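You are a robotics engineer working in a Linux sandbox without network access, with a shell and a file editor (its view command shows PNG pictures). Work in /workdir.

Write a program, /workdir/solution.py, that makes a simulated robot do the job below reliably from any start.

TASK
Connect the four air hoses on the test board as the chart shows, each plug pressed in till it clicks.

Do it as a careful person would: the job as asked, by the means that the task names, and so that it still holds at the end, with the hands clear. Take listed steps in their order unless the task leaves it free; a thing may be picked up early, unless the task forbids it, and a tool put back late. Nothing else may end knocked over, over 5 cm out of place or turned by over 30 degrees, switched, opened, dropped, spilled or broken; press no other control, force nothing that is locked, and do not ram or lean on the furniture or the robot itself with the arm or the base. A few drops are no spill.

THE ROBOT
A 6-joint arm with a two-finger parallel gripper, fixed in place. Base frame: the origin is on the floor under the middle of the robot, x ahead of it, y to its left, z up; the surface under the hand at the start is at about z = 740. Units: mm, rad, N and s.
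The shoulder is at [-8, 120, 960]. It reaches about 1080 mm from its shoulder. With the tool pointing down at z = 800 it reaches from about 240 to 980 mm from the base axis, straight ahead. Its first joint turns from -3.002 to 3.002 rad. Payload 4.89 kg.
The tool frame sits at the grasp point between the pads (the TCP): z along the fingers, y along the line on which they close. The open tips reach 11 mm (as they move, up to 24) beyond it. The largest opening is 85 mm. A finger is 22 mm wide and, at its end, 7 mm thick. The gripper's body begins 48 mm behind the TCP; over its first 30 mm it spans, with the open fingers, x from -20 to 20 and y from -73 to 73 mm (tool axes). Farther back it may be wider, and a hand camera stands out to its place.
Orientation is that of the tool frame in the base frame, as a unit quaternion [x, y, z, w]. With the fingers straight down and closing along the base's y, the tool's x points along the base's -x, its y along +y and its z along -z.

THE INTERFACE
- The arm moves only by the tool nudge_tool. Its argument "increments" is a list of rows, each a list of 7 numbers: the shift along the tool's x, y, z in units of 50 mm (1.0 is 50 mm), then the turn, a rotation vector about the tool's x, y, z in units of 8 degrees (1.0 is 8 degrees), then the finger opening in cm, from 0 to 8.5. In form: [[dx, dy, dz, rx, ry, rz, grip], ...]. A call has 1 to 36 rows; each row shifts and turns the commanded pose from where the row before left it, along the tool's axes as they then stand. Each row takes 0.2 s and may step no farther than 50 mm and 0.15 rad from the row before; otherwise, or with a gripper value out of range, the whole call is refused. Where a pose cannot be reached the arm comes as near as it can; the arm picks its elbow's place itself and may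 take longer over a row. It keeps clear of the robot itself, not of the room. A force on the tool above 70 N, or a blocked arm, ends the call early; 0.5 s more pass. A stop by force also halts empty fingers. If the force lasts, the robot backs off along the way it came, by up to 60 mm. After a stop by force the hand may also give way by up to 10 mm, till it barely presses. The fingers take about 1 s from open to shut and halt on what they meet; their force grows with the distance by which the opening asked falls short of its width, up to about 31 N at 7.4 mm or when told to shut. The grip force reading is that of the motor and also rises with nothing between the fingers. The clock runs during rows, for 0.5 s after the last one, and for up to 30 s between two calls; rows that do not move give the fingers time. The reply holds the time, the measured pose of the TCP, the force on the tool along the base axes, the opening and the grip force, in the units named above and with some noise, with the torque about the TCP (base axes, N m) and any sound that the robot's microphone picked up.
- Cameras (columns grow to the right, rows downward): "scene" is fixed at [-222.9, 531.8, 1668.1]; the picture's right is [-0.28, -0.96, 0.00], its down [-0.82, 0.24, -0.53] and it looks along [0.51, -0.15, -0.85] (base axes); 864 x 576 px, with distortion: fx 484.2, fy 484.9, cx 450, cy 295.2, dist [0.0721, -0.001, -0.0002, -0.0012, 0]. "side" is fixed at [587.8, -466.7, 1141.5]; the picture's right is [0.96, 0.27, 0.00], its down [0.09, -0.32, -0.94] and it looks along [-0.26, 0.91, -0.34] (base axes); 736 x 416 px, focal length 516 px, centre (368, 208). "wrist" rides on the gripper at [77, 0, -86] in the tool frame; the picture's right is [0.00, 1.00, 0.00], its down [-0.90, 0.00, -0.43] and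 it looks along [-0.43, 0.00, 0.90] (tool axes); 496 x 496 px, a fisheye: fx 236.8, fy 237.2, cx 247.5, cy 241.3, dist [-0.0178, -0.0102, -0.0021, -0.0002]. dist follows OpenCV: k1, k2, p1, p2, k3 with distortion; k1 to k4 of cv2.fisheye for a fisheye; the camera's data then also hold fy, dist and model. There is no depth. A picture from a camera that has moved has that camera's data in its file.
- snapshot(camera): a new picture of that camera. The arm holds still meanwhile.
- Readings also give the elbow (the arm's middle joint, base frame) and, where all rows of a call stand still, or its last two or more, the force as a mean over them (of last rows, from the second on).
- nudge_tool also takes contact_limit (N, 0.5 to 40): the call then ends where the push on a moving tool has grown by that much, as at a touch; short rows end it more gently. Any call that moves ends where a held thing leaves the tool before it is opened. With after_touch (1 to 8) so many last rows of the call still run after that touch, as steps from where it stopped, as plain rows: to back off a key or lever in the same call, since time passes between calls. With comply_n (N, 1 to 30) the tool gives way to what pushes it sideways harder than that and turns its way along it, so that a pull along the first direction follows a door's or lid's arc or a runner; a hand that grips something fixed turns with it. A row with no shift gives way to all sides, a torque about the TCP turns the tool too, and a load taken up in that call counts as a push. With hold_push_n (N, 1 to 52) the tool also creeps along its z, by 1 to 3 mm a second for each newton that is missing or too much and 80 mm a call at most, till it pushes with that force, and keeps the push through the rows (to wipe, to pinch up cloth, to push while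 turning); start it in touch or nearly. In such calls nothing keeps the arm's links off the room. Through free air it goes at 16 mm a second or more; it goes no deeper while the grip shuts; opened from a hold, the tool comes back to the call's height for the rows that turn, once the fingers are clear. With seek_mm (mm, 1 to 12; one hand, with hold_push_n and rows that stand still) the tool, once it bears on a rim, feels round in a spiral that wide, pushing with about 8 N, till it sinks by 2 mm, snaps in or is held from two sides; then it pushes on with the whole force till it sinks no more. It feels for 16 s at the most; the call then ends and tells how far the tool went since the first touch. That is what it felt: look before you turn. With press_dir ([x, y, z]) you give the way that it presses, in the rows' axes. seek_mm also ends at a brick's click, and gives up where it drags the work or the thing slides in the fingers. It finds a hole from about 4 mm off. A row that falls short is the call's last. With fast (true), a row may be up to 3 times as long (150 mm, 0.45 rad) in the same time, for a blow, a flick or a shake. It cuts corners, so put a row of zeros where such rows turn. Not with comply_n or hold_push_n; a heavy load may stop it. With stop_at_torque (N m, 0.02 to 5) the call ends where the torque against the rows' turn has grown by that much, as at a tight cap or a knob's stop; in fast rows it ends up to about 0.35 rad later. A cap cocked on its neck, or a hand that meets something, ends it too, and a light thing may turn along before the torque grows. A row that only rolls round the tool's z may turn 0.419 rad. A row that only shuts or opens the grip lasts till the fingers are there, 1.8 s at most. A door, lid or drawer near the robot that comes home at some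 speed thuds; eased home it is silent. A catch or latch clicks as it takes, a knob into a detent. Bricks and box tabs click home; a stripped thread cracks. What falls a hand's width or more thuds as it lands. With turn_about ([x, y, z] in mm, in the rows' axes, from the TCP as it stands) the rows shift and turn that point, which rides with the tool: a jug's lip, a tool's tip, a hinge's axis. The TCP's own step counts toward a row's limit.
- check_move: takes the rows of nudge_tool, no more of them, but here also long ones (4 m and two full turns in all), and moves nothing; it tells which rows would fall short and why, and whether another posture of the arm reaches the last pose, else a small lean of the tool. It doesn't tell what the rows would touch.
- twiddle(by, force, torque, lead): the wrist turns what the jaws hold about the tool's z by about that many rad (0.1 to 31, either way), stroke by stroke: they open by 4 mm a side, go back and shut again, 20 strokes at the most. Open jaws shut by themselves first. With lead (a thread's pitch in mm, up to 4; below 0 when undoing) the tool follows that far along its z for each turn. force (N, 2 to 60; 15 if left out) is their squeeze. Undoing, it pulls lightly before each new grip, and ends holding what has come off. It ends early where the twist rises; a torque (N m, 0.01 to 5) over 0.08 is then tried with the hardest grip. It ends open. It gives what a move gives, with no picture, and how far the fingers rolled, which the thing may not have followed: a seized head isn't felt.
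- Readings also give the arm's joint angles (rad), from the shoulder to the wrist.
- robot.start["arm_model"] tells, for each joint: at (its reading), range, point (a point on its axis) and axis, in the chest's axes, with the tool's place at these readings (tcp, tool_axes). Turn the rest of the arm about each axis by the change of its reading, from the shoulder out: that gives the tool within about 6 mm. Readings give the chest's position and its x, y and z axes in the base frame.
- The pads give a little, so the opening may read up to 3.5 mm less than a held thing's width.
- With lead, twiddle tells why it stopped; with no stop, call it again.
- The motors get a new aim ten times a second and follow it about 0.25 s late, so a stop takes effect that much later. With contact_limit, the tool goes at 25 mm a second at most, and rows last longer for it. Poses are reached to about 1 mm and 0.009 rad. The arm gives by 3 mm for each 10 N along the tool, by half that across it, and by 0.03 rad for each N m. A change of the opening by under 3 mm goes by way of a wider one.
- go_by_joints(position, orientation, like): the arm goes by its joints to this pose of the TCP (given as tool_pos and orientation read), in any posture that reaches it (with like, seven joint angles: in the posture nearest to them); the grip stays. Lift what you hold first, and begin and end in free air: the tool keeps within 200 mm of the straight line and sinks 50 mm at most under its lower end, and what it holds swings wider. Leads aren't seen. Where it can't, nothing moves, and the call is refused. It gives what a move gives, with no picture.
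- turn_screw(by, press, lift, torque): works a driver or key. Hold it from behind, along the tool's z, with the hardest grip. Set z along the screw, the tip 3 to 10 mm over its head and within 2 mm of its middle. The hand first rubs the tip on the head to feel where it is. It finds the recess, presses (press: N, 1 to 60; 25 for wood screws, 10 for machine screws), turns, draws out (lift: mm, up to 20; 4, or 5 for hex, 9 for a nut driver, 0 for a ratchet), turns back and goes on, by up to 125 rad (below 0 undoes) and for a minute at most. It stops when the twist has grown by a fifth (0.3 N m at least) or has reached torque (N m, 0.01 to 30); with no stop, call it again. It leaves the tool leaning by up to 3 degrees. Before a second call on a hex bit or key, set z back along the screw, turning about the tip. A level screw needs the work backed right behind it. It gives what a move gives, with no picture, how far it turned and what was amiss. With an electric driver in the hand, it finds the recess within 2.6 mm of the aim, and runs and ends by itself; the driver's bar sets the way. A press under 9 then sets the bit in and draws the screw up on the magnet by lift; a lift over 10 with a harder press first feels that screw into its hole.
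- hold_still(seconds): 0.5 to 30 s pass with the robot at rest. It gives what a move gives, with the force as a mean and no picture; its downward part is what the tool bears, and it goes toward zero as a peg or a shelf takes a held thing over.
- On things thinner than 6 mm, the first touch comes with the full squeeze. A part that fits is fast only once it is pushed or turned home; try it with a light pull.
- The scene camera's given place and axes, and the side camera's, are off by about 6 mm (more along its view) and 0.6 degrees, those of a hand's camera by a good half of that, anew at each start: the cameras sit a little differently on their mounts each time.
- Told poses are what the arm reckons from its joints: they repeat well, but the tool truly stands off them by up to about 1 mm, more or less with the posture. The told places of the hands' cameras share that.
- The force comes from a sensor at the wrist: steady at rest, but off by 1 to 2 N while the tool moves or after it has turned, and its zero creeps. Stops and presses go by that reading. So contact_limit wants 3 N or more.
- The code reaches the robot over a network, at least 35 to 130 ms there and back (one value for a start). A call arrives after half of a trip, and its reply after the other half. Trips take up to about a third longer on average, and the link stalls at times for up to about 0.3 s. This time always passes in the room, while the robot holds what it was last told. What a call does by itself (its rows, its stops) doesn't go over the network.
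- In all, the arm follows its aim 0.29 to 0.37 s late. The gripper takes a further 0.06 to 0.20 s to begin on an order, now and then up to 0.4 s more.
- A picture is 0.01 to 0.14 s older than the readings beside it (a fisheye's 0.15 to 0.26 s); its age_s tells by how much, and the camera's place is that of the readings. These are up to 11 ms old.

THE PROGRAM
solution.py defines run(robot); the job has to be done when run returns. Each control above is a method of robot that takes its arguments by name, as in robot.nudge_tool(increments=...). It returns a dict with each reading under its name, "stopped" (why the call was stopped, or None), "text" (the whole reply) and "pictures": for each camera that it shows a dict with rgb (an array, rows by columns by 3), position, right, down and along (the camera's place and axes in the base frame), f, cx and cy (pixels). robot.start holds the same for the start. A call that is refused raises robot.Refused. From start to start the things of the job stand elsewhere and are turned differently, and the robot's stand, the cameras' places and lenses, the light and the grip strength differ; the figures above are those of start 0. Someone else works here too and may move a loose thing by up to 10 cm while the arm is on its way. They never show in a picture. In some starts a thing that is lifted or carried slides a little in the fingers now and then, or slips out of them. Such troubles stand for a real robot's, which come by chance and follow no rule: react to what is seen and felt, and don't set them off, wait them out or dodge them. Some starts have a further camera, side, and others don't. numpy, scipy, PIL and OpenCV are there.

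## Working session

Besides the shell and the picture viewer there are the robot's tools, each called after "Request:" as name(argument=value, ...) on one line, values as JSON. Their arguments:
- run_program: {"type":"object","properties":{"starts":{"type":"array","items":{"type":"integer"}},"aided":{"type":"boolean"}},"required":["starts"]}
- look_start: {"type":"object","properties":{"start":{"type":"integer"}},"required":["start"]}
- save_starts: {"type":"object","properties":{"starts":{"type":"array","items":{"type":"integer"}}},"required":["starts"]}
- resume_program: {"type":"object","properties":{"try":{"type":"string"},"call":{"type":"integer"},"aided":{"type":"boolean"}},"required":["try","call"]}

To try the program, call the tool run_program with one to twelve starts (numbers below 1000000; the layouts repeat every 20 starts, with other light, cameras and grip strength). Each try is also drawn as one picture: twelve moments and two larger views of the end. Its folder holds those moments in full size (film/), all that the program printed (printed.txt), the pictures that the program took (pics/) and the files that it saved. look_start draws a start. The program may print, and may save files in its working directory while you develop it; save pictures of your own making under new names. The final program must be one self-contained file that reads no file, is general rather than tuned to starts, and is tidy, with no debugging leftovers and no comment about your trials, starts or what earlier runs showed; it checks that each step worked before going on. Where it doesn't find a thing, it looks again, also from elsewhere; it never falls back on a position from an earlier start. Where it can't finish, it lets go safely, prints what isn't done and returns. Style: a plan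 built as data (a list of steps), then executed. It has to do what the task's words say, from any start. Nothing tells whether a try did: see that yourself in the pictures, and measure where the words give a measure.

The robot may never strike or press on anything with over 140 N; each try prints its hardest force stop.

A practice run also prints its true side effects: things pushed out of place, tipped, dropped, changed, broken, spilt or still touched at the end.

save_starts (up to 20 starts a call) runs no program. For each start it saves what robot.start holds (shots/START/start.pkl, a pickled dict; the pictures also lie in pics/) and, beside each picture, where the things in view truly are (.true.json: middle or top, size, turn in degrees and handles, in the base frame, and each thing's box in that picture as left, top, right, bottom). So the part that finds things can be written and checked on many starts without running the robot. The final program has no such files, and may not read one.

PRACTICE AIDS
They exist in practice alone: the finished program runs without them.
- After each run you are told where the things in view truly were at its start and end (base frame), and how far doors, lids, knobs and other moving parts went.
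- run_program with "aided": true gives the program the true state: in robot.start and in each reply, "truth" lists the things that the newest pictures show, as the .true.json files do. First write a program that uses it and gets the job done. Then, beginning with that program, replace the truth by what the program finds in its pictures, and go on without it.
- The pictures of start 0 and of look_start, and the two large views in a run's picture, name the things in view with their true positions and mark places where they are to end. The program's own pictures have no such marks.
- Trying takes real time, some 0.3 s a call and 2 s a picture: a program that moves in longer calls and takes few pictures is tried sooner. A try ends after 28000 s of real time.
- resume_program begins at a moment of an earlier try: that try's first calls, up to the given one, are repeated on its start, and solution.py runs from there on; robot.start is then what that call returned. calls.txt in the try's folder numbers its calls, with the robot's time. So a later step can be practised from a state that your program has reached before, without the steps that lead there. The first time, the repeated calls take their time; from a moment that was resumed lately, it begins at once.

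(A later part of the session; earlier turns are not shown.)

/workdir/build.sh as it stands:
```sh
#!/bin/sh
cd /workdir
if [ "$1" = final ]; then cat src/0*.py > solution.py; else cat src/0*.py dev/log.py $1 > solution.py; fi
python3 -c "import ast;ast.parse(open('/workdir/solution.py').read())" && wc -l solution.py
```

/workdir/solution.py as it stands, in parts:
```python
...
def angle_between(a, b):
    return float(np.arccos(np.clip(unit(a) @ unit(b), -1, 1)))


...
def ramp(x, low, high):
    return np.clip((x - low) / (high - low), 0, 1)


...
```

```bash
cd /workdir && sed -n 900,1340p solution.py
```

```text
# (distance from the port, height) of the hand as it lays a hanging hose down, keeping it taut.
LAYING_ARC = [(300, HANG_HEIGHT), (300, 405), (185, 365), (85, 290), (0, 250)]


def grasp_pose(plug, lean, skew=0.0, roll=0.0, higher=0.0):
    """The tool pose that takes a plug from behind, leaning over its hose, and the plug as it is then held."""
    down = turn(roll * plug.nose) @ unit(across(-UP - 0.01, plug.nose))
    ahead = turn(skew * down) @ plug.nose
    cos, sin, tip = np.cos(lean), np.sin(lean), pad_tip(16)
    R = frame(cos * down + sin * ahead, cos * ahead - sin * down)
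    nose, below = np.array([cos, 0, sin]), np.array([-sin, 0, cos])
    depth = 11 * abs(sin) + tip * cos - (BODY_FLAT - 1 - higher)
    along = 11 * cos + tip * sin + TIP_OVER_PORT - BODY_HALF if lean > 0.6 else tip * sin
    held = Plug(depth * below + along * nose, nose)
    return Pose(plug.centre - R @ held.centre, R), held


def holding(held, plug, toward):
    """The tool pose that brings a held plug into the given pose, the fingers pointing as near toward as can be."""
    R = frame(plug.nose, toward) @ frame(held.nose, UP).T
    return Pose(plug.centre - R @ held.centre, R)


def seat_pose(held, port, facing):
    """The tool pose in which a held plug sits home in a port."""
    return holding(held, Plug(port + BODY_HALF * UP, -UP), facing)


def displaced(held, tip_shift, tilt):
    """A held plug after it has slid and tipped between the pads, so that its tip lies farther from the camera.

    A small shift is put down half to sliding and half to tipping; tilt is added to that.
    """
    tilt += (tip_shift - np.clip(tip_shift / 2, -1.8, 1.8)) / (NOSE_TIP + GRIP_BEHIND)
    nose = turn([0, -tilt, 0]) @ held.nose
    return Plug(held.centre + NOSE_TIP * (held.nose - nose) + tip_shift * np.cross(held.nose, [0, 1, 0]), nose)


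def backed(pose, distance):
    return shifted(pose, -distance * pose.R[:, 2])


def placed(points, poses):
    """Points of the tool frame at each of the poses."""
    return np.array([points @ pose.R.T + pose.p for pose in poses])


def laying_arc(foot, way, lower=0.0):
    return [Pose(foot + out * way + (up - lower * (up < HANG_HEIGHT)) * UP, frame(-UP, -way)) for out, up in LAYING_ARC]


def laid_plug(foot, way):
    """How the free plug lies after its hose has been laid out from a port."""
    return Plug(foot + HOSE_REACH * way + BODY_FLAT * UP, way)


def cheapest(options):
    """The options that can be done, by rising cost; each begins with its cost."""
    return sorted((option for option in options if np.isfinite(option[0])), key=lambda option: option[0])


class Planner:
    """Judges tool poses by how clear the arm stays and how freely its joints can move."""

    def __init__(self, room, hoses, arm):
        self.room, self.hoses, self.arm, self.kin = room, hoses, arm, arm.kin
        self.bad_spots = []
        self.laid = {colour: [] for colour in COLOURS}
        self.shortfall = dict.fromkeys(COLOURS, 0.0)

    def posture(self, poses):
        return self.kin.solve(np.array([pose.p for pose in poses]), np.array([pose.R for pose in poses]))

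    def awkwardness(self, poses):
        """For each pose, from 0 to 2, how near the joints are to their limits; infinite where they can't do it."""
        joints, limits = self.posture(poses)[0], self.kin.limits
        _, lean, bend, _, tip, _ = joints.T
        spare = np.minimum.reduce([*(joints - limits[:, 0]).T, *(limits[:, 1] - joints).T, np.sin(tip) - 0.2,
                                   bend - 0.3, 2.5 * (lean - LEAST_LEAN), 2.5 * (MOST_BEND - bend)])
        return np.where(spare > 0.05, 2 * ramp(-spare, -0.35, -0.05), np.inf)

    def gaps(self, poses, opening, extra=()):
        """For each pose, the gap around the hand and the arm."""
        at, spheres = self.posture(poses)[1], hand_spheres(opening)
        hand = self.room.gap(placed(spheres[:, :3], poses), extra) - spheres[:, 3]
        forearm = at["knuckle"] + (self.kin.elbow_side - self.kin.wrist_side) * at["side"]
        links = np.stack([at["wrist"], at["knuckle"], (at["wrist"] + at["knuckle"]) / 2, forearm,
                          (forearm + at["knuckle"]) / 2, 0.75 * forearm + 0.25 * at["elbow"]], 1)
        arm = self.room.gap(np.nan_to_num(links)) - np.array([68, 68, 50, 68, 55, 55])
        return np.minimum(hand.min(1), arm.min(1))

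    def costs(self, courses, opening, extra=()):
        """A cost for each course of poses (all of one length): infinite where it can't be done."""
        poses = sum(courses, [])
        gap = self.gaps(poses, opening, extra).reshape(len(courses), -1).min(1)
        awkward = self.awkwardness(poses).reshape(len(courses), -1).max(1)
        return np.where(gap > 1, 4 * ramp(-gap, -14, 0) ** 2 + awkward, np.inf)

    def pad_gaps(self, poses, opening, extra=()):
        return self.room.gap(placed(pad_points(opening), poses), extra).min(1)

    @staticmethod
    def pinches(poses, opening, strands):
        """For each pose, whether the finger tips would meet a hose on the bench as they close."""
        tips = np.array([(x, side * y, pad_tip(16)) for x in (-11, -5, 0, 5, 11) for side in (-1, 1)
                         for y in np.linspace(9, opening / 2 + 7, 5)])
        if not len(strands):
            return np.zeros(len(poses), bool)
        tips = placed(tips, poses)
        near = cKDTree(strands[:, :2]).query(tips[..., :2], k=2)[0][..., -1] < 3.5
        return np.any(near & (tips[..., 2] < strands[0, 2] + 1.5), 1)

    def grasps(self, plug, leans, around=Around()):
        """The ways to take a plug, the best first."""
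        extra = [plug_solid(other, self.room.board.origin[2]) for other in around.plugs]
        rolls = [0.0] if abs(plug.nose[2]) < 0.4 else np.arange(-5, 7) * np.pi / 6
        ways = list(itertools.product(leans, (0, -0.14, 0.14, -0.28, 0.28), rolls, (0.0, 1.5, 3.0)))
        poses, helds = zip(*(grasp_pose(plug, *way) for way in ways))
        found, courses = [], [[shifted(pose, rise * UP) for rise in (0, 25, 60, 110)] for pose in poses]
        for opening in (34.0, 25.0, 21.0):
            costs = self.costs(courses, opening, extra)
            costs += 5 * self.pinches(poses, opening, around.strands) + ((34 - opening) / 9) ** 2
            costs += ramp(-self.pad_gaps([shifted(pose, 3 * UP) for pose in poses], opening + 3, extra), -3, 0)
            pads = np.minimum.reduce([self.pad_gaps([shifted(pose, rise * UP) for pose in poses], width, extra)
                                      for width, rise in ((opening, 0), (opening, 12), (17, 0))])
            for (lean, skew, _, higher), pose, held, cost, pad in zip(ways, poses, helds, costs, pads):
                if pad > -0.3 and np.isfinite(cost) and 16 + 34 * abs(skew) < opening - 3:
                    found.append(Grasp(pose, held, lean, opening, cost + 16 * skew ** 2 + 0.55 * higher ** 2))
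        return sorted(found, key=lambda grasp: grasp.cost)

    def twists(self, start, poses):
        """A cost for how far the wrist rolls, and so twists the hose, from the start to each pose."""
        joints = self.posture([start] + poses)[0]
        return 0.12 * np.nan_to_num(joints[1:, 5] - joints[0, 5]) ** 2

    def facings(self, held, start, port, trail):
        """(cost, direction) for the ways to stand over a port; the hose should trail away from the hand."""
        ways = [heading(angle) for angle in np.arange(36) * np.pi / 18]
        seats = [seat_pose(held, self.room.board.port(port), way) for way in ways]
        costs = self.costs([[seat, shifted(seat, 45 * UP), backed(seat, 35), shifted(backed(seat, 35), 70 * UP)]
                            for seat in seats], 28)
        costs += self.twists(start, seats) + [0.7 * angle_between(way, trail) ** 2 for way in ways]
        return cheapest(zip(costs, ways))

    def deliveries(self, grasps, port, trail):
        """(cost, grasp, facing) for the ways to take a plug and to put it into a port, the best first."""
        found = []
        for lean in LEANS:
            for grasp in [grasp for grasp in grasps if grasp.lean == lean][:2]:
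                found += [(grasp.cost + cost + 2 * abs(lean - BEST_LEAN), grasp, facing)
                          for cost, facing in self.facings(grasp.held, grasp.pose, port, trail)[:2]]
        return cheapest(found)

    def ease_of_taking(self, plug, around=Around()):
        """The cost of the best usual grasp of a plug."""
        return min([grasp.cost for grasp in self.grasps(plug, [BEST_LEAN], around)] + [np.inf])

    def raised(self, pose, height):
        """The pose at least so high over the bench, moved toward or away from the robot as the arm needs."""
        p, shifts = np.r_[pose.p[:2], max(pose.p[2], self.room.board.origin[2] + height)], np.arange(-240, 181, 15)
        poses = [Pose(p + shift * unit(across(p - self.kin.base, UP)), pose.R) for shift in shifts]
        return poses[np.argmin(10 * np.maximum(self.awkwardness(poses), 1.3) + np.abs(shifts) / 30)]

    def crossing(self, a, b, height):
        """Waypoints from over one pose to over another, bent around the robot where need be."""
        a, b = self.raised(a, height), self.raised(b, height)
        return [a] + [self.raised(pose, height) for pose in self.kin.between(a, b, step=100, swivel=0.55)]

    def clearance(self, start, waypoints):
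        """The least gap along a route, up to 25 mm; near its ends less is asked. Negative where it can't be done."""
        try:
            poses = self.arm.route(start, waypoints, step=25, swivel=0.1)
        except Trouble:
            return -np.inf
        gap, awkward = self.gaps(poses, self.arm.grip), self.awkwardness(poses)
        from_start, from_end = (length(np.array([pose.p for pose in poses]) - end.p) for end in (start, poses[-1]))
        if np.isinf(awkward[from_start > 40]).any():
            return -np.inf
        allowance = np.where(from_start < 120, 25, 0) + np.where(from_end < 120, 0.3 * (122 - from_end), 0)
        return min(25.0, np.min(gap + allowance))

    def route(self, start, goal, heights, setting_off=0.0):
        """Waypoints to the goal, over the first of the heights at which the arm keeps well clear.

        A route that begins where the arm is now is checked with the robot too.
        """
        best = (0.0, None)
        for height in heights:
            with suppress(Trouble):
                waypoints = self.crossing(shifted(start, setting_off), goal, height) + [goal]
                clearance = self.clearance(start, waypoints)
                if clearance > best[0] and (start is not self.arm.aim or self.arm.can_reach(*waypoints)):
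                    best = (clearance, waypoints)
            if best[0] >= 25:
                break
        if best[1] is None:
            raise Trouble("there is no free way for the arm")
        return best[1]

    def crowding(self, spot, colour):
        """A cost for leaving a plug near those of other hoses, or where the fingers could not get at one before."""
        others = [plug.centre for other in COLOURS if other != colour for plug in self.room.loose[other]]
        return sum(3 * max([ramp(-length((place - spot)[:2]), -reach, -20) for place in places] + [0])
                   for places, reach in ((others, 65), (self.bad_spots, 90)))

    def layings(self, colour, ports, source):
        """(cost, port, direction): how to lay a hose out from a port so that its other plug can be taken well.

        A hose that has to be laid out anew is rather laid another way than before.
        """
        room, board, found = self.room, self.room.board, []
        loops = [np.linspace(*map(board.port, seats), 12) for seats in map(room.seats, COLOURS) if len(seats) == 2]
        for port, angle in itertools.product(ports, np.arange(72) * np.pi / 36):
            way, foot = heading(angle), room.foot(board.port(port))
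            line = foot + np.linspace(0, HOSE_REACH + HANG_BEHIND, 16)[:, None] * way
            u, (far_u, far_v, _) = board.local(foot + HOSE_REACH * way)[0], board.local(line[-1])
            if abs(u) > 245 and abs(far_u) < 480 and -100 < far_v < 170:
                cost = 4 * self.hoses.clutter(line[11:14], colour).mean() + self.hoses.clutter(line[14:], colour).mean()
                cost += self.crowding(foot + (HOSE_REACH - 10) * way, colour)
                cost += sum(2 * ramp(-angle_between(way, old), -0.35, 0) for end, old in self.laid[colour] if end == port)
                cost += 2 * (u * board.local(source)[0] < 0) + ramp(-abs(u), -275, -245) + ramp(-far_v, 75, 100)
                cost += sum(3 * ramp(-cKDTree(line[:, :2]).query(loop[:, :2])[0], -110, 0).mean() for loop in loops)
                found.append((cost + self.costs([laying_arc(foot, way)], 16)[0], port, way))
        found = [entry for port in ports for entry in [entry for entry in cheapest(found) if entry[1] == port][:5]]
        return cheapest((cost + self.ease_of_taking(laid_plug(room.foot(board.port(port)), way)), port, way)
                        for cost, port, way in found)

    def note_shortfall(self, colour, port):
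        """A curly hose draws its plug nearer than planned as it is laid out, and wants a lower arc."""
        for plug in self.room.loose[colour] if self.laid[colour] else []:
            reach = length(across(plug.centre - self.room.board.port(port), UP))
            self.shortfall[colour] = min(self.shortfall[colour] + max(HOSE_REACH - 30 - reach, 0), 80)

    def laying_route(self, start, colour, port, way, goal):
        """Waypoints that lift a hose till it hangs, and lay it down along the way on their course to the goal."""
        board = self.room.board
        arc = laying_arc(self.room.foot(board.port(port)), way, self.shortfall[colour])
        u, v, _ = board.local(start.p)
        place = Pose(board.world([np.clip(u, -380, 380), np.clip(v, 20, 60), 0]), frame(-UP, start.R[:, 0]))
        over = self.crossing(place, arc[0], HANG_HEIGHT)
        hanging = np.abs(board.local(placed(np.array([-HANG_BEHIND, 0, 0]), over))[:, 0])
        over = list(map(self.raised, over, HANG_HEIGHT + HANG_OVER_BOARD * ramp(-hanging, -300, -220)))
        waypoints = over + arc[1:2] + [self.raised(pose, 0) for pose in arc[2:]] + [shifted(goal, 45 * UP), goal]
        if self.clearance(start, waypoints) < 3:
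            raise Trouble("there is no free way to lay the hose out")
        return waypoints

    def resting_places(self, colour, held, source):
        """(pose, plug): where a held plug whose hose comes from the source may be laid down, the best first."""
        room, found, nose = self.room, [], across(self.arm.aim.R @ held.nose, UP)
        ring = 38 * np.array([heading(angle) for angle in np.arange(12) * np.pi / 6])
        spots = room.board.world([(u, v, 0) for u in np.arange(-400, 401, 20) for v in np.arange(-90, 141, 15)])
        for spot, clutter in zip(spots, self.hoses.clutter(spots, colour)):
            spot[2], away = room.support(spot), across(spot - source, UP)
            if 150 < length(away) < HOSE_REACH + 30 and np.abs(room.gap(spot + ring + 4 * UP) - 4).max() < 0.6:
                cost = 3 * clutter + self.crowding(spot, colour)
                cost += abs(length(away) - 280) / 80 + ramp(-room.board.local(spot)[1], 50, 110)
                for yaw in (0, 0.6, -0.6):
                    plug = Plug(spot + BODY_FLAT * UP, turn(yaw * UP) @ unit(away))
                    found.append((cost + abs(yaw) + 0.6 * angle_between(plug.nose, nose), plug))
        places = []
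        for cost, plug in cheapest(found)[:30]:
            pose = holding(held, plug, -UP)
            pose = shifted(pose, max(0.5, 1 - self.pad_gaps([pose], 16)[0]) * UP)
            cost += self.costs([[pose, shifted(pose, 50 * UP)]], 34)[0] + self.ease_of_taking(plug)
            places.append((cost, pose, plug))
        return [place[1:] for place in cheapest(places)]

# ---------------------------------------------------------------- looking around

TRAVEL_HEIGHTS = (280, 330, 400, 480, 220, 170)
SAFE_Z = BENCH_Z + 320
PROUD_HEIGHT = 6.0

# What to look at on the board, from how far, turned from v by how much, and how far leaning.
BOARD_TOUR = [((-150, 40, 0), 330, 1.3, 0.0), ((-330, 20, 0), 330, 0.0, 0.0), ((-40, 70, 53), 230, -0.6, 0.5),
              ((0, 280, 130), 330, 0.0, 0.8), ((40, 70, 53), 230, 0.6, 0.5), ((150, 40, 0), 330, -1.3, 0.0),
              ((330, 20, 0), 330, 0.0, 0.0)]
CHART_TOUR = [((0, 280, 130), 420, 0.0, 0.6), ((-80, 280, 130), 380, -0.3, 0.7), ((80, 280, 130), 380, 0.3, 0.7)]
LOOK_YAWS = (0, 0.35, -0.35, 0.7, -0.7, 1.1, -1.1, 1.6, -1.6, 2.2, -2.2)
SEARCH_PLACES = [(u, v, 0) for u in (-400, -210, 0, 210, 400) for v in (-50, 130)]


class Eyes:
    """Takes the wrist camera to where it can see, and keeps what it has learnt about the room."""

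    def __init__(self, arm):
        self.arm = arm
        self.board = self.white = self.room = self.hoses = self.planner = None
        self.views, self.phantoms = [], []

    def tour_view(self, place, distance, yaw, lean):
        self.arm.move(self.arm.gaze(self.board.world(place), distance, turn(yaw * UP) @ self.board.v, lean), rest=2)
        self.arm.aim = self.arm.pose
        return self.arm.picture()

    def find_board(self):
        """Finds the board roughly, then measures it and the camera's mount from several sides."""
        arm = self.arm
        score, self.board = max((spot_board(View(picture)) for picture in arm.robot.start["pictures"].values()),
                                key=lambda found: found[0])
        arm.move(Pose(np.r_[arm.aim.p[:2], max(arm.aim.p[2], SAFE_Z)], arm.aim.R))
        for swing in (0.8, 0.0, 1.6, -0.8, None):
            if score > 5:
                arm.move(shifted(arm.gaze(self.board.world([0, 40, PORT_HEIGHT]), 300, self.board.v), 80 * UP))
                self.views = [self.tour_view((0, 40, PORT_HEIGHT), 300, 0.0, 0.0)]
                score, self.board = spot_board(self.views[0])
                if score > 4.5 and self.measure_board():
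                    return
            if swing is not None:
                arm.move(shifted(arm.aim, 60 * UP), arm.gaze(520 * heading(swing) + BENCH_Z * UP, 480, heading(swing)),
                         rest=2)
                score, self.board = spot_board(arm.picture())
        raise Trouble("the board is not to be seen")

    def measure_board(self):
        arm, marks = self.arm, BoardMarks()
        self.board, arm.mount, agreeing = marks.fit(self.views, self.board, np.zeros(6), 12)
        if agreeing[0] < 5:
            return False
        for stop in BOARD_TOUR:
            self.views.append(self.tour_view(*stop))
            self.board, arm.mount, _ = marks.fit(self.views, self.board, arm.mount, 7)
        self.board, arm.mount, agreeing = marks.fit(self.views, self.board, arm.mount, 2.5)
        self.white = white_of(self.views[0], self.board)
        return sum(agreeing) >= 30

    def find_chart(self):
        """Reads the chart, from other places too if need be. Gives the two ports of each colour."""
        ahead = max(self.views, key=lambda view: view.R[:, 2] @ self.board.v)
        for view in itertools.chain([ahead], (self.tour_view(*stop) for stop in CHART_TOUR)):
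            try:
                chart, ports = read_chart(view, self.board, self.white)
            except Trouble:
                continue
            self.room = Room(self.board, chart, self.arm.kin)
            self.hoses = HoseMap(self.room)
            self.planner = Planner(self.room, self.hoses, self.arm)
            return ports
        raise Trouble("the chart cannot be read")

    def find_hoses(self):
        sights = [Sight(view, self.white, self.room) for view in self.views if view.tool.R[2, 2] < -0.95]
        for sight in sights:
            self.hoses.note(sight)
        for colour in COLOURS:
            self.room.loose[colour] = [plug for _, plug in find_plugs(sights, colour, self.room)[:2]]

    def go(self, goal):
        """Takes the empty hand to a pose, high over all that stands on the bench."""
        arm = self.arm
        if not arm.move(*self.planner.route(arm.aim, goal, TRAVEL_HEIGHTS), rest=2, step=36):
            raise Trouble("the hand was stopped on its way")
        arm.aim = arm.pose

    def sight(self):
        return Sight(self.arm.picture(), self.white, self.room)

    def look(self, target, distance, facing, lean=0.0):
        """A sight of the target, with the hand as nearly facing that way as the room allows."""
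        arm = self.arm
        ways = list(itertools.product(LOOK_YAWS, (1, 0.5), (0, 50, 110)))
        poses = [arm.gaze(target, distance + farther, turn(yaw * UP) @ facing, lean * share)
                 for yaw, share, farther in ways]
        poses, ideals = [self.planner.raised(pose, 0) for pose in poses], poses
        eyes = placed(arm.camera.p, poses)
        lines = target + unit(eyes - target)[:, None] * np.arange(22, 160, 8)[:, None]
        costs = self.planner.costs([[pose] for pose in poses], 85) + 4 * (self.room.gap(lines).min(1) < 4)
        costs += [1.2 * abs(yaw) + 2 * (1 - share) + farther / 35 for yaw, share, farther in ways]
        costs += [length(pose.p - ideal.p) / 15 for pose, ideal in zip(poses, ideals)]
        arm.grip = 85.0
        for _, pose in cheapest(zip(costs, poses))[:3]:
            with suppress(Trouble):
                self.go(pose)
                return self.sight()
        raise Trouble("the camera cannot get there")

    def search(self, colour):
        """The loose plugs of a colour: looks where they were last, then all over the bench."""
        room, sights = self.room, []
        last = np.mean([plug.centre for plug in room.loose[colour]] or [self.board.origin], 0)
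        for place in [last] + sorted(self.board.world(SEARCH_PLACES), key=lambda place: length(place - last)):
            with suppress(Trouble):
                sights.append(self.look(room.foot(place), 380, self.board.v))
                self.hoses.note(sights[-1])
                found = [plug for _, plug in find_plugs(sights[-3:], colour, room)
                         if all(length(plug.centre - phantom) > 20 for phantom in self.phantoms)]
                if found:
                    room.loose[colour] = found[:2 - len(room.seats(colour))]
                    return room.loose[colour]
        self.phantoms.clear()
        raise Trouble(f"no loose {colour} plug is to be seen", 4)

    def examine(self, colour, rough):
        """The exact pose of a plug, from close by on both sides, and what lies around it."""
        room, side = self.room, unit(np.cross(UP, rough.nose + 0.01))
        sights = [self.look(rough.centre, 190, facing, 0.6)
                  for facing in sorted((side, -side), key=lambda facing: -facing @ self.board.v)]
        found = [plug_at(sights, colour, rough.centre, room)]
        if found[0][0] < 0.3:
            found = [(score, plug) for score, plug in find_plugs(sights, colour, room, 3)
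                     if length(plug.centre - rough.centre) < 50]
        if not found:
            self.phantoms.append(rough.centre)
            raise Trouble(f"the {colour} plug is not where it seemed to be", 0.5)
        plug = found[0][1]
        rest_z = room.support(plug.centre) + BODY_FLAT
        if abs(plug.centre[2] - rest_z) < 1.5 and abs(plug.nose[2]) < 0.05:
            plug = Plug(np.r_[plug.centre[:2], rest_z], unit(across(plug.nose, UP)))
        others = [other for tint in COLOURS for _, other in find_plugs(sights, tint, room, 3)]
        return plug, Around([other for other in others if 12 < length(other.centre - plug.centre) < 200],
                            strands_beside(sights, plug, room))

    def confirm(self, colour, plug):
        """With the open hand right over a plug: how it lies now."""
        glimpses, axes = [Glimpse(self.sight(), colour, plug.centre)], frame(plug.nose, UP + 0.01)
        now = fit_plug(glimpses, plug, lambda trial: np.r_[(trial.centre - plug.centre) @ axes * [5, 0.2, 0.2],
                                                           60 * (trial.nose @ axes[:, 0])])
        seen, visible = glimpses[0].evidence(now)[0]
        if seen < 0.4 * visible or length(now.centre - plug.centre) > 20 or angle_between(now.nose, plug.nose) > 0.7:
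            raise Trouble(f"the {colour} plug has moved", 0.7)
        return now

    def inspect(self):
        """For each filled port, how far its plug stands above the seat; infinite where it is gone.

        A plug that does not seem to be seated is looked at again from close by.
        """
        board, bare, sights, heights = self.board, Room(self.board, self.room.chart, self.arm.kin), [], {}

        def add_sight(target, distance, yaw):
            with suppress(Trouble):
                sights.append(Sight(self.look(target, distance, turn(yaw * UP) @ board.v, 0.6).view, self.white, bare))

        for u, yaw in ((-110, -1.2), (-60, 0), (60, 0), (110, 1.2)):
            add_sight(board.world([u, 70, PORT_HEIGHT]), 370, yaw)
        if len(sights) < 2:
            raise Trouble("the ports cannot be seen from enough sides", 4)
        for port, colour in self.room.seated.items():
            for yaws in ((), (-0.7, 0.7), (-1.6, 0.0, 1.6)):
                for yaw in yaws:
```

```bash
cd /workdir && sed -n 1340,1774p solution.py
```

```text
                for yaw in yaws:
                    add_sight(board.port(port), 290, yaw)
                heights[port] = standing_out(sights, colour, board.port(port))
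                if heights[port] < PROUD_HEIGHT:
                    break
        return heights


# ---------------------------------------------------------------- handling plugs

LOW_CARRY, HIGH_CARRY = (180, 230, 280, 130), (250, 210, 290, 170)
PLUG_GRIP = (12.5, 17.6)
RIM_HEIGHT, HOVER_HEIGHT = 12.2, 34.0
TUG_FORCE, SNAG_FORCE, FEEL_FORCE, PRESS_FORCE = 7.0, 9.0, 7.0, 26.0
# Where the tip of a held plug may be, ahead of and beside the place at which it is expected.
TIP_GUESSES = [(-0.8, 0), (-3.6, 0), (2, 0), (-6.4, 0), (-9.2, 0), (-0.8, 2.5), (-0.8, -2.5), (-0.8, 0), (4.8, 0)]
TILT_GUESSES = [0.0, 0.07, -0.07]


class Hand:
    """Takes plugs, carries them, presses them into ports and lays them down."""

    def __init__(self, arm, eyes):
        self.arm, self.eyes, self.room, self.planner = arm, eyes, eyes.room, eyes.planner
        self.colour = self.held = None
        self.facings = {}

    def check_grip(self):
        if self.arm.opening < PLUG_GRIP[0]:
            raise Trouble(f"the {self.colour} plug has slipped out of the fingers", 0.4)

    def lower(self, goal):
        """Goes down to the goal or till something is in the way. Tells how far short it stays."""
        for _ in range(4):
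            before = self.arm.pose.p
            if self.arm.move(goal, rest=1, contact_limit=8) or length(self.arm.pose.p - before) < 1.5:
                break
        return length(self.arm.pose.p - goal.p)

    def close_on(self, colour, pose, held):
        """Goes the last bit to a grasp and shuts the fingers on the plug."""
        arm, opening = self.arm, self.arm.grip
        if self.lower(pose) > 3.2:
            raise Trouble(f"the fingers met something beside the {colour} plug")
        short = (pose.p - arm.pose.p) @ arm.pose.R * [1, 0, 1]
        arm.set_grip(0)
        if not PLUG_GRIP[0] < arm.opening < PLUG_GRIP[1]:
            arm.set_grip(opening)
            raise Trouble(f"the fingers did not close on the {colour} plug alone")
        self.colour, self.held = colour, Plug(held.centre + short, held.nose)

    def take(self, colour, plug, grasp):
        """Takes a loose plug, following it if it shifts as the hand comes down on its hose."""
        arm, pose = self.arm, grasp.pose
        arm.grip = grasp.opening
        self.eyes.go(shifted(pose, 35 * UP))
        for _ in range(3):
            arm.settle(shifted(pose, 16 * UP))
            now = self.eyes.confirm(colour, plug)
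            if length(now.centre - plug.centre) < 2.5 and angle_between(now.nose, plug.nose) < 0.13:
                break
            swing = turn((bearing(now.nose) - bearing(plug.nose)) * UP)
            pose, plug = Pose(now.centre + swing @ (pose.p - plug.centre), swing @ pose.R), now
            if np.isinf(self.planner.costs([[pose]], grasp.opening)[0]):
                raise Trouble(f"the {colour} plug has moved", 0.7)
        self.close_on(colour, pose, grasp.held)
        self.eyes.hoses.forget(colour)
        self.eyes.phantoms.clear()
        self.room.loose[colour] = [mate for mate in self.room.loose[colour] if length(mate.centre - plug.centre) > 30]
        self.carry([shifted(arm.aim, 40 * UP)])

    def note_drag(self):
        """Reckons where the held hose has drawn its other plug to."""
        hand, loose = self.arm.pose.p, self.room.loose
        foot = self.room.foot(hand) + BODY_FLAT * UP
        reach = np.interp(hand[2] - foot[2], [0, 250, HANG_HEIGHT], [HOSE_REACH + 90, HOSE_REACH, HANG_BEHIND])
        loose[self.colour] = [mate if length(mate.centre - foot) < reach else
                              Plug(foot + reach * unit(mate.centre - foot), unit(mate.centre - foot))
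                              for mate in loose[self.colour]]

    def carry(self, waypoints):
        """Goes slowly through the waypoints with a plug, and does not pull on a hose that has caught.

        The force reading drifts as the tool turns, so each call turns it only a little.
        """
        arm, stops = self.arm, []
        poses = arm.route(arm.aim, waypoints, step=25, swivel=0.09)
        while poses:
            slight = itertools.takewhile(lambda pose: smallest_turn(arm.aim.R, pose.R) < 0.35, poses[1:12])
            count = 1 + len(list(slight))
            rest = [] if poses[count:] else 2 * poses[-1:]
            if not arm.follow(arm.route(arm.aim, poses[:1], 25, 0.09) + poses[1:count] + rest, contact_limit=TUG_FORCE):
                stops.append(arm.aim)
                count = int(np.argmin([apart(pose, arm.aim) for pose in poses[:count]]))
            self.note_drag()
            self.check_grip()
            if length(arm.force) > SNAG_FORCE or (len(stops) > 2 and apart(stops[-1], stops[-3]) < 30):
                raise Trouble(f"the {self.colour} hose has caught on something", 1.5)
            poses = poses[count:]
        arm.aim = arm.pose

    def route(self, start, colour, held, port, facing, laying):
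        """The waypoints that bring a held plug over its port; with laying, the hose is laid out that way first."""
        hover = shifted(seat_pose(held, self.room.board.port(port), facing), HOVER_HEIGHT * UP)
        if laying is not None:
            return self.planner.laying_route(start, colour, port, laying, hover)
        from_edge = max(-20 - self.room.board.local(start.p)[1], 0) * self.room.board.v
        return self.planner.route(start, hover, HIGH_CARRY if self.room.seats(colour) else LOW_CARRY, from_edge)

    def other_end(self):
        """Where the held plug's hose comes from."""
        room, colour = self.room, self.colour
        ends = [room.board.port(port) for port in room.seats(colour)] + [plug.centre for plug in room.loose[colour]]
        return (ends + [room.board.origin])[0]

    def clear_mouth(self, place):
        """Lets slack hose that lies on the port under the plug drop beside the block. Gives the last sight."""
        room, hover, trail = self.room, self.arm.aim, unit(across(self.other_end() - place, UP))
        sight, detours = self.eyes.sight(), []
        for side in [60 * room.board.R @ heading(angle) for angle in np.arange(8) * np.pi / 4]:
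            course = [shifted(hover, by) for by in (60 * UP, side + 60 * UP, side - 10 * UP, -10 * UP, 0 * UP)]
            if room.gap(np.linspace(place, place + side, 7) + 25 * UP).min() > 20:
                cost = (room.support(place + 0.7 * side) - room.board.origin[2]) / 50 + abs(unit(side) @ trail)
                detours.append((cost + self.planner.costs([course], 16)[0], course))
        for _, course in cheapest(detours)[:4]:
            if covers_mouth(sight, self.colour, place) and self.arm.can_reach(*course):
                self.carry(course)
                sight = self.eyes.sight()
        return sight

    def press(self, seat, unloaded, limit):
        """Goes down by small steps, yielding sideways, till the plug snaps in or pushes back with the limit."""
        arm, touched, snaps = self.arm, False, self.arm.times_heard("snap")
        for _ in range(30):
            force, off = arm.force - unloaded, arm.pose.p - seat.p
            if force[2] > limit or arm.times_heard("snap") > snaps or off[2] < -7:
                break
            touched = touched or length(force) > 2.5
            aside = 0.8 * arm.give(across(force, UP)) if touched else -0.7 * across(off, UP)
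            arm.move(shifted(arm.aim, aside - (2.0 if off[2] > RIM_HEIGHT + 2.5 else 1.3) * UP), rest=3)
            self.check_grip()
        return arm.pose.p[2] - seat.p[2]

    def probe(self, seat):
        """Feels for a port's mouth with the plug's tip, and presses the plug in. Tells whether it has entered."""
        arm, snaps = self.arm, self.arm.times_heard("snap")
        arm.settle(shifted(seat, (RIM_HEIGHT + 6) * UP))
        arm.wait()
        unloaded = arm.force
        height = self.press(seat, unloaded, FEEL_FORCE)
        for depth, force in ((3.5, PRESS_FORCE / 2), (5.2, PRESS_FORCE)):
            if height < RIM_HEIGHT - depth and arm.times_heard("snap") == snaps:
                height = self.press(seat, unloaded, force)
        arm.move(shifted(arm.aim, arm.give(arm.force - unloaded - 3 * UP)), rest=3)
        return height < RIM_HEIGHT - 5.2

    def insert(self, port, facing):
        """Presses the held plug into a port till it clicks. One that sticks on its way in is tried at another tilt."""
        arm, place, snaps = self.arm, self.room.board.port(port), self.arm.times_heard("snap")
        self.held = held_plug(self.clear_mouth(place), self.colour, self.held)
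        for ahead, beside in TIP_GUESSES:
            for tilt in TILT_GUESSES:
                seat = seat_pose(displaced(self.held, ahead, tilt), place + beside * np.cross(UP, facing), facing)
                entered = self.probe(seat)
                if arm.times_heard("snap") > snaps:
                    self.room.seated[port], self.facings[port] = self.colour, facing
                    return self.let_go(28, 35)
                arm.move(shifted(arm.aim, (seat.p[2] + RIM_HEIGHT + 6 - arm.pose.p[2]) * UP), step=4, rest=1)
                self.check_grip()
                if not entered:
                    break
            else:
                raise Trouble(f"the {self.colour} plug sticks in {port} and does not click")
        raise Trouble(f"the {self.colour} plug does not find the mouth of {port}")

    def unplug(self, port, height=0.0):
        """Takes hold of the plug that stands in a port, so high over its seat, and draws it out. Tells the facing."""
        arm, room, place = self.arm, self.room, self.room.board.port(port)
        held = grasp_pose(Plug(place, heading(0)), BEST_LEAN)[1]
        for _, facing in self.planner.facings(held, arm.aim, port, self.facings[port])[:6]:
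            pose = seat_pose(held, place + (height + 1) * UP, facing)
            if arm.can_reach(shifted(pose, 150 * UP), pose):
                arm.grip = 30.0
                self.eyes.go(backed(pose, 40))
                arm.settle(backed(pose, 30))
                self.close_on(room.seated[port], pose, held)
                arm.move(shifted(arm.aim, (HOVER_HEIGHT - height) * UP), step=3, rest=2)
                self.check_grip()
                del room.seated[port]
                return facing
        raise Trouble(f"the fingers cannot get at the plug in {port}")

    def let_go(self, opening, back):
        arm = self.arm
        arm.set_grip(opening)
        self.colour = self.held = None
        arm.aim = arm.pose
        arm.move(backed(arm.aim, back), shifted(backed(arm.aim, back), 70 * UP), step=20, rest=1)

    def lay_down(self):
        """Lays the held plug on a free spot, in a way that suits the next grasp."""
        arm, room, colour = self.arm, self.room, self.colour
        for pose, plug in self.planner.resting_places(colour, self.held, self.other_end())[:6]:
            if arm.can_reach(shifted(pose, LOW_CARRY[0] * UP), pose):
                self.carry(self.planner.route(arm.aim, shifted(pose, 25 * UP), LOW_CARRY))
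                self.lower(pose)
                room.loose[colour] = room.loose[colour][:1 - len(room.seats(colour))] + [plug]
                self.let_go(30, 0)
                return
        raise Trouble(f"there is no free place for the {colour} plug")

    def put_down(self):
        """Lets go of whatever is held, as low as the hand can get from where it is."""
        arm, colour = self.arm, self.colour
        if arm.opening > 2:
            poses = [shifted(arm.aim, -depth * UP) for depth in np.arange(0.0, 600, 10)]
            free = np.isfinite(self.planner.costs([[pose] for pose in poses], 30))
            free &= self.planner.pad_gaps(poses, 30) > 12
            arm.move(poses[max(np.argmin(free) - 1, 0)], contact_limit=TUG_FORCE)
        self.room.loose[colour] = self.room.loose[colour][:1 - len(self.room.seats(colour))] + [Plug(arm.pose.p, -UP)]
        self.let_go(30, 0)

    def get_clear(self):
        """After a trouble: frees the hand and rises."""
        arm = self.arm
        arm.aim = arm.pose
        with suppress(Trouble, ValueError):
            if self.held and arm.opening > PLUG_GRIP[0]:
                self.lay_down()
        with suppress(Trouble, ValueError):
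            if self.held:
                self.put_down()
            arm.move(self.planner.raised(arm.aim, 130), step=15, rest=1)


# ---------------------------------------------------------------- the job

Step = namedtuple("Step", "action args")
Way = namedtuple("Way", "cost grasp port facing laying")

# How much trouble a hose may give before it is laid out anew, and a step before it is left for later.
PATIENCE, ENDURANCE = 3.0, 8.0
LAYING_COST, WORST_COST = 3.5, 16.0
# Carried straight to a port, a hose draws its other plug to somewhere between these distances from it.
DIRECT_REACHES = (275.0, 230.0)


class Job:
    """The steps of the job. Each first sees what is left of it, so that it can be repeated."""

    def __init__(self, robot):
        self.arm = Arm(robot)
        self.eyes = Eyes(self.arm)
        self.hand = self.room = self.planner = None
        self.ports, self.order, self.proud = {}, [], {}
        self.failed_grasps, self.setbacks = [], 0.0

    def survey(self):
        """Finds the board, the chart and the hoses. Hoses go first that have a port near their side of the board."""
        self.eyes.find_board()
        self.ports = self.eyes.find_chart()
        self.eyes.find_hoses()
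        self.room, self.planner, self.hand = self.eyes.room, self.eyes.planner, Hand(self.arm, self.eyes)

        def depth(colour):
            sides = [np.sign(self.room.board.local(plug.centre)[0]) for plug in self.room.loose[colour]]
            return min([-side * PORTS[port][0] for side in sides for port in self.ports[colour]] + [np.inf])

        self.order = sorted(COLOURS, key=depth)

    def remaining(self):
        """The steps that are left to do."""
        steps = [Step(self.reseat, (port,)) for port in self.proud]
        return steps + [Step(self.connect, (colour, ends)) for colour in self.order for ends in (1, 2)
                        if len(self.room.seats(colour)) < ends]

    def approaches(self, colour, plug):
        """(cost, port, trail, laying) for where a plug may go, and how its hose then trails.

        The first plug of a hose is carried straight to its port only if the second can stay where it lies.
        """
        room, board, ports = self.room, self.room.board, self.ports[colour]
        if room.seats(colour):
            return [(0.0, port, board.port(seat) - board.port(port), None)
                    for port, seat in (ports, ports[::-1]) if port not in room.seated]
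        layings = self.planner.layings(colour, ports, plug.centre)
        found = [(LAYING_COST + cost, port, way, way) for end in ports
                 for cost, port, way in [laying for laying in layings if laying[1] == end][:2]]
        mates = [other for other in room.loose[colour] if length(other.centre - plug.centre) > 20]
        for mate, port in itertools.product([] if self.eyes.hoses.crossed(colour) else mates[:1], ports):
            trail = across(mate.centre - board.port(port), UP)
            if 150 < length(trail) < HOSE_REACH + 50:
                drags = [max(length(trail) - reach, 0) for reach in DIRECT_REACHES]
                dragged = [Plug(mate.centre - drag * unit(trail), mate.nose) for drag in drags]
                costs = [self.planner.ease_of_taking(later, self.around(mate)) for later in dragged]
                found.append((np.mean(np.minimum(costs, 8)) + np.mean(drags) / 50 + 0.7 * (port in VALVE_PORTS),
                              port, trail, None))
        return cheapest(found)[:5]

    def around(self, plug):
        return Around([other for colour in COLOURS if len(self.room.seats(colour)) < 2
                       for other in self.room.loose[colour] if length(other.centre - plug.centre) > 12])

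    def grudge(self, grasp):
        """A cost for being like grasps that have failed."""
        return sum(1 + 2.5 * (smallest_turn(grasp.pose.R, pose.R) < 0.06)
                   for pose in self.failed_grasps if length(pose.p - grasp.pose.p) < 20)

    def ways(self, colour, plug, around):
        """The ways to bring this plug into a port, the best first."""
        grasps = sorted((grasp._replace(cost=grasp.cost + self.grudge(grasp))
                         for grasp in self.planner.grasps(plug, LEANS, around)), key=lambda grasp: grasp.cost)
        return cheapest(Way(cost + more, grasp, port, facing, laying)
                        for cost, port, trail, laying in self.approaches(colour, plug)
                        for more, grasp, facing in self.planner.deliveries(grasps, port, trail)[:6])

    def feasible(self, colour, way):
        """Whether the arm can get through all of a way."""
        lifted = shifted(way.grasp.pose, 40 * UP)
        try:
            self.planner.route(self.arm.aim, lifted, TRAVEL_HEIGHTS)
            route = self.hand.route(lifted, colour, way.grasp.held, way.port, way.facing, way.laying)
        except Trouble:
            return False
        seat = shifted(route[-1], -HOVER_HEIGHT * UP)
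        return self.arm.can_reach(shifted(lifted, 60 * UP), way.grasp.pose, *route, seat)

    def take(self, colour, plug, grasp):
        self.failed_grasps.append(grasp.pose)
        self.hand.take(colour, plug, grasp)

    def plug_in(self, colour, port, facing, laying):
        """Brings the held plug into its port, and notes where that leaves the hose's other end."""
        room, hand, foot = self.room, self.hand, self.room.foot(self.room.board.port(port))
        hand.carry(hand.route(self.arm.aim, colour, hand.held, port, facing, laying))
        if laying is not None:
            room.loose[colour] = [laid_plug(foot, laying)]
            self.planner.laid[colour].append((port, laying))
        hand.insert(port, facing)
        self.failed_grasps, self.setbacks = [], 0.0

    def deliver(self, colour):
        """Brings a loose plug into a port; one that cannot be taken well for that is laid elsewhere instead."""
        def effort(plug):
            failures = sum(length(pose.p - plug.centre) < 45 for pose in self.failed_grasps)
            remote = length(plug.centre - self.arm.kin.base) / 300
            costs = [way.cost for way in self.ways(colour, plug, self.around(plug))]
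            return min(costs + [WORST_COST]) + failures + remote

        plugs = self.eyes.search(colour)
        plug, around = self.eyes.examine(colour, min(plugs, key=effort) if plugs[1:] else plugs[0])
        self.arm.grip = 34.0
        for way in self.ways(colour, plug, around):
            if way.cost < WORST_COST and self.feasible(colour, way):
                self.take(colour, plug, way.grasp)
                return self.plug_in(colour, way.port, way.facing, way.laying)
        grasps = self.planner.grasps(plug, ANY_LEANS, around)
        for grasp in sorted(grasps, key=lambda grasp: grasp.cost + self.grudge(grasp) + abs(grasp.lean))[:8]:
            if self.arm.can_reach(shifted(grasp.pose, 100 * UP), grasp.pose):
                self.take(colour, plug, grasp)
                self.hand.lay_down()
                raise Trouble(f"the {colour} plug had to be laid down for a better grasp")
        self.failed_grasps += 3 * [Pose(plug.centre, np.eye(3))]
        self.planner.bad_spots.append(plug.centre)
        raise Trouble(f"the fingers cannot get at the {colour} plug", PATIENCE)

    def start_over(self, colour):
        """Draws the seated end of a hose out again, and lays the hose out anew."""
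        self.setbacks, seat = 0.0, self.room.seats(colour)[0]
        self.planner.note_shortfall(colour, seat)
        self.hand.unplug(seat)
        here = self.arm.aim
        for _, port, laying in self.planner.layings(colour, self.ports[colour], here.p):
            for _, facing in self.planner.facings(self.hand.held, here, port, laying)[:2]:
                try:
                    self.hand.route(here, colour, self.hand.held, port, facing, laying)
                except Trouble:
                    continue
                return self.plug_in(colour, port, facing, laying)
        raise Trouble(f"there is no room to lay the {colour} hose out")

    def connect(self, colour, ends):
        """Works on a hose till so many of its ends are seated."""
        while len(self.room.seats(colour)) < ends:
            if self.setbacks >= PATIENCE and self.room.seats(colour):
                self.start_over(colour)
            else:
                self.deliver(colour)

    def reseat(self, port):
        """Presses in anew a plug that has come up from its seat."""
        if port in self.proud:
            self.hand.insert(port, self.hand.unplug(port, self.proud.pop(port)))

    def inspect(self):
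        """Looks at every plug that was pressed in."""
        for port, height in self.eyes.inspect().items():
            if np.isinf(height):
                self.room.loose[self.room.seated.pop(port)] = []
            elif height >= PROUD_HEIGHT:
                self.proud[port] = height

    def withdraw(self):
        self.eyes.look(self.room.board.origin, 450, self.room.board.v)

    def execute(self, plan):
        """Does the steps in their order; a step that goes wrong is tried again."""
        for step in plan:
            self.failed_grasps, self.setbacks, endured = [], 0.0, 0.0
            while endured < ENDURANCE:
                try:
                    step.action(*step.args)
                    break
                except (Trouble, ValueError) as trouble:
                    print(f"{step.action.__name__}{list(step.args)}: {trouble}")
                    weight = trouble.weight if isinstance(trouble, Trouble) else PATIENCE
                    self.setbacks, endured = self.setbacks + weight, endured + weight
                    if self.hand:
                        self.hand.get_clear()


def run(robot):
    job = Job(robot)
    job.execute([Step(job.survey, ())])
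    if not job.hand:
        print("Not done: no hose is connected, as the board or its chart was not found.")
        return
    left = np.inf
    while 0 < len(job.remaining()) < left:
        left = len(job.remaining())
        job.execute(job.remaining() + [Step(job.inspect, ())])
    job.execute([Step(job.withdraw, ())])
    open_ports = [f"{colour} to {port}" for colour in COLOURS for port in job.ports[colour]
                  if port not in job.room.seated or port in job.proud]
    print("Not done: " + ", ".join(open_ports) if open_ports else "All four hoses are connected.")
```

```bash
cd /workdir && python3 - <<'E'
p='src/07_planner.py'
s=open(p).read()
old="""                cost += sum(2 * ramp(-angle_between(way, old), -0.35, 0) for end, old in self.laid[colour] if end == port)
"""
new="""                cost += sum(2 * ramp(-angle_between(way, old), -0.35, 0) * (end == port)
                            for end, old in self.laid[colour])
"""
assert old in s
s=s.replace(old,new)
s=s.rstrip('\n')+'\n\n'
open(p,'w').write(s)
E
ls src; tail -c 200 src/07_planner.py | cat -A | tail -4; ./build.sh final; awk 'length>120' solution.py | wc -l; grep -n -B3 "^# -----" solution.py | grep -v "^--" | head -70; tail -3 solution.py | cat -A | tail -2; rm -rf dev/src_027; cp -r src dev/src_027; cp solution.py dev/final_027.py
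```

```text
01_base.py
02_arm.py
03_board.py
04_chart.py
05_room.py
06_plugs.py
07_planner.py
08_eyes.py
09_job.py
        cost += self.costs([[pose, shifted(pose, 50 * UP)]], 34)[0] + self.ease_of_taking(plug)$
            places.append((cost, pose, plug))$
        return [place[1:] for place in cheapest(places)]$
$
1775 solution.py
0
28-        self.weight = weight
29-
30-
31:# ---------------------------------------------------------------- geometry
91-    return length(a.p - b.p) + 280 * smallest_turn(a.R, b.R)
92-
93-
94:# ---------------------------------------------------------------- cameras
158-        return (np.concatenate([unit(xy) * np.sin(angle), np.cos(angle)], -1) @ self.R.T).astype(np.float32)
159-
160-
161:# ---------------------------------------------------------------- the arm
326-        return Pose(target - distance * unit(R[:, 2] - 0.1 * R[:, 0]) - R @ self.camera.p, R)
327-
328-
329:# ---------------------------------------------------------------- the board
456-        return Placement(*x[:4]), x[4:], [int(np.sum(length(miss) < 0.8)) for miss in misses(x)]
457-
458-
459:# ---------------------------------------------------------------- colours and the chart
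513-    return chart, ports
514-
515-
516:# ---------------------------------------------------------------- what is in the way
623-            yield solid, np.where(enter < leave, enter, np.inf)
624-
625-
626:# ---------------------------------------------------------------- seeing plugs
822-    return height if sorted(shares)[-2] > 0.25 else np.inf
823-
824-
825:# ---------------------------------------------------------------- seeing hoses
881-        return np.sum(self.distance(self.points(colour), others) < 9) > 3
882-
883-
884:# ---------------------------------------------------------------- choosing poses
1166-            places.append((cost, pose, plug))
1167-        return [place[1:] for place in cheapest(places)]
1168-
1169:# ---------------------------------------------------------------- looking around
1346-        return heights
1347-
1348-
1349:# ---------------------------------------------------------------- handling plugs
1573-            arm.move(self.planner.raised(arm.aim, 130), step=15, rest=1)
1574-
1575-
1576:# ---------------------------------------------------------------- the job
                  if port not in job.room.seated or port in job.proud]$
    print("Not done: " + ", ".join(open_ports) if open_ports else "All four hoses are connected.")$
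```

```bash
cd /workdir && echo "" >> src/07_planner.py && ./build.sh final && sed -n 1165,1172p solution.py && rm -rf dev/src_027 && cp -r src dev/src_027 && cp solution.py dev/final_027.py && md5sum solution.py
```

```text
1776 solution.py
            cost += self.costs([[pose, shifted(pose, 50 * UP)]], 34)[0] + self.ease_of_taking(plug)
            places.append((cost, pose, plug))
        return [place[1:] for place in cheapest(places)]


# ---------------------------------------------------------------- looking around

TRAVEL_HEIGHTS = (280, 330, 400, 480, 220, 170)
b71a3af1547eb1cb7de908ebf7336ea6  solution.py
```

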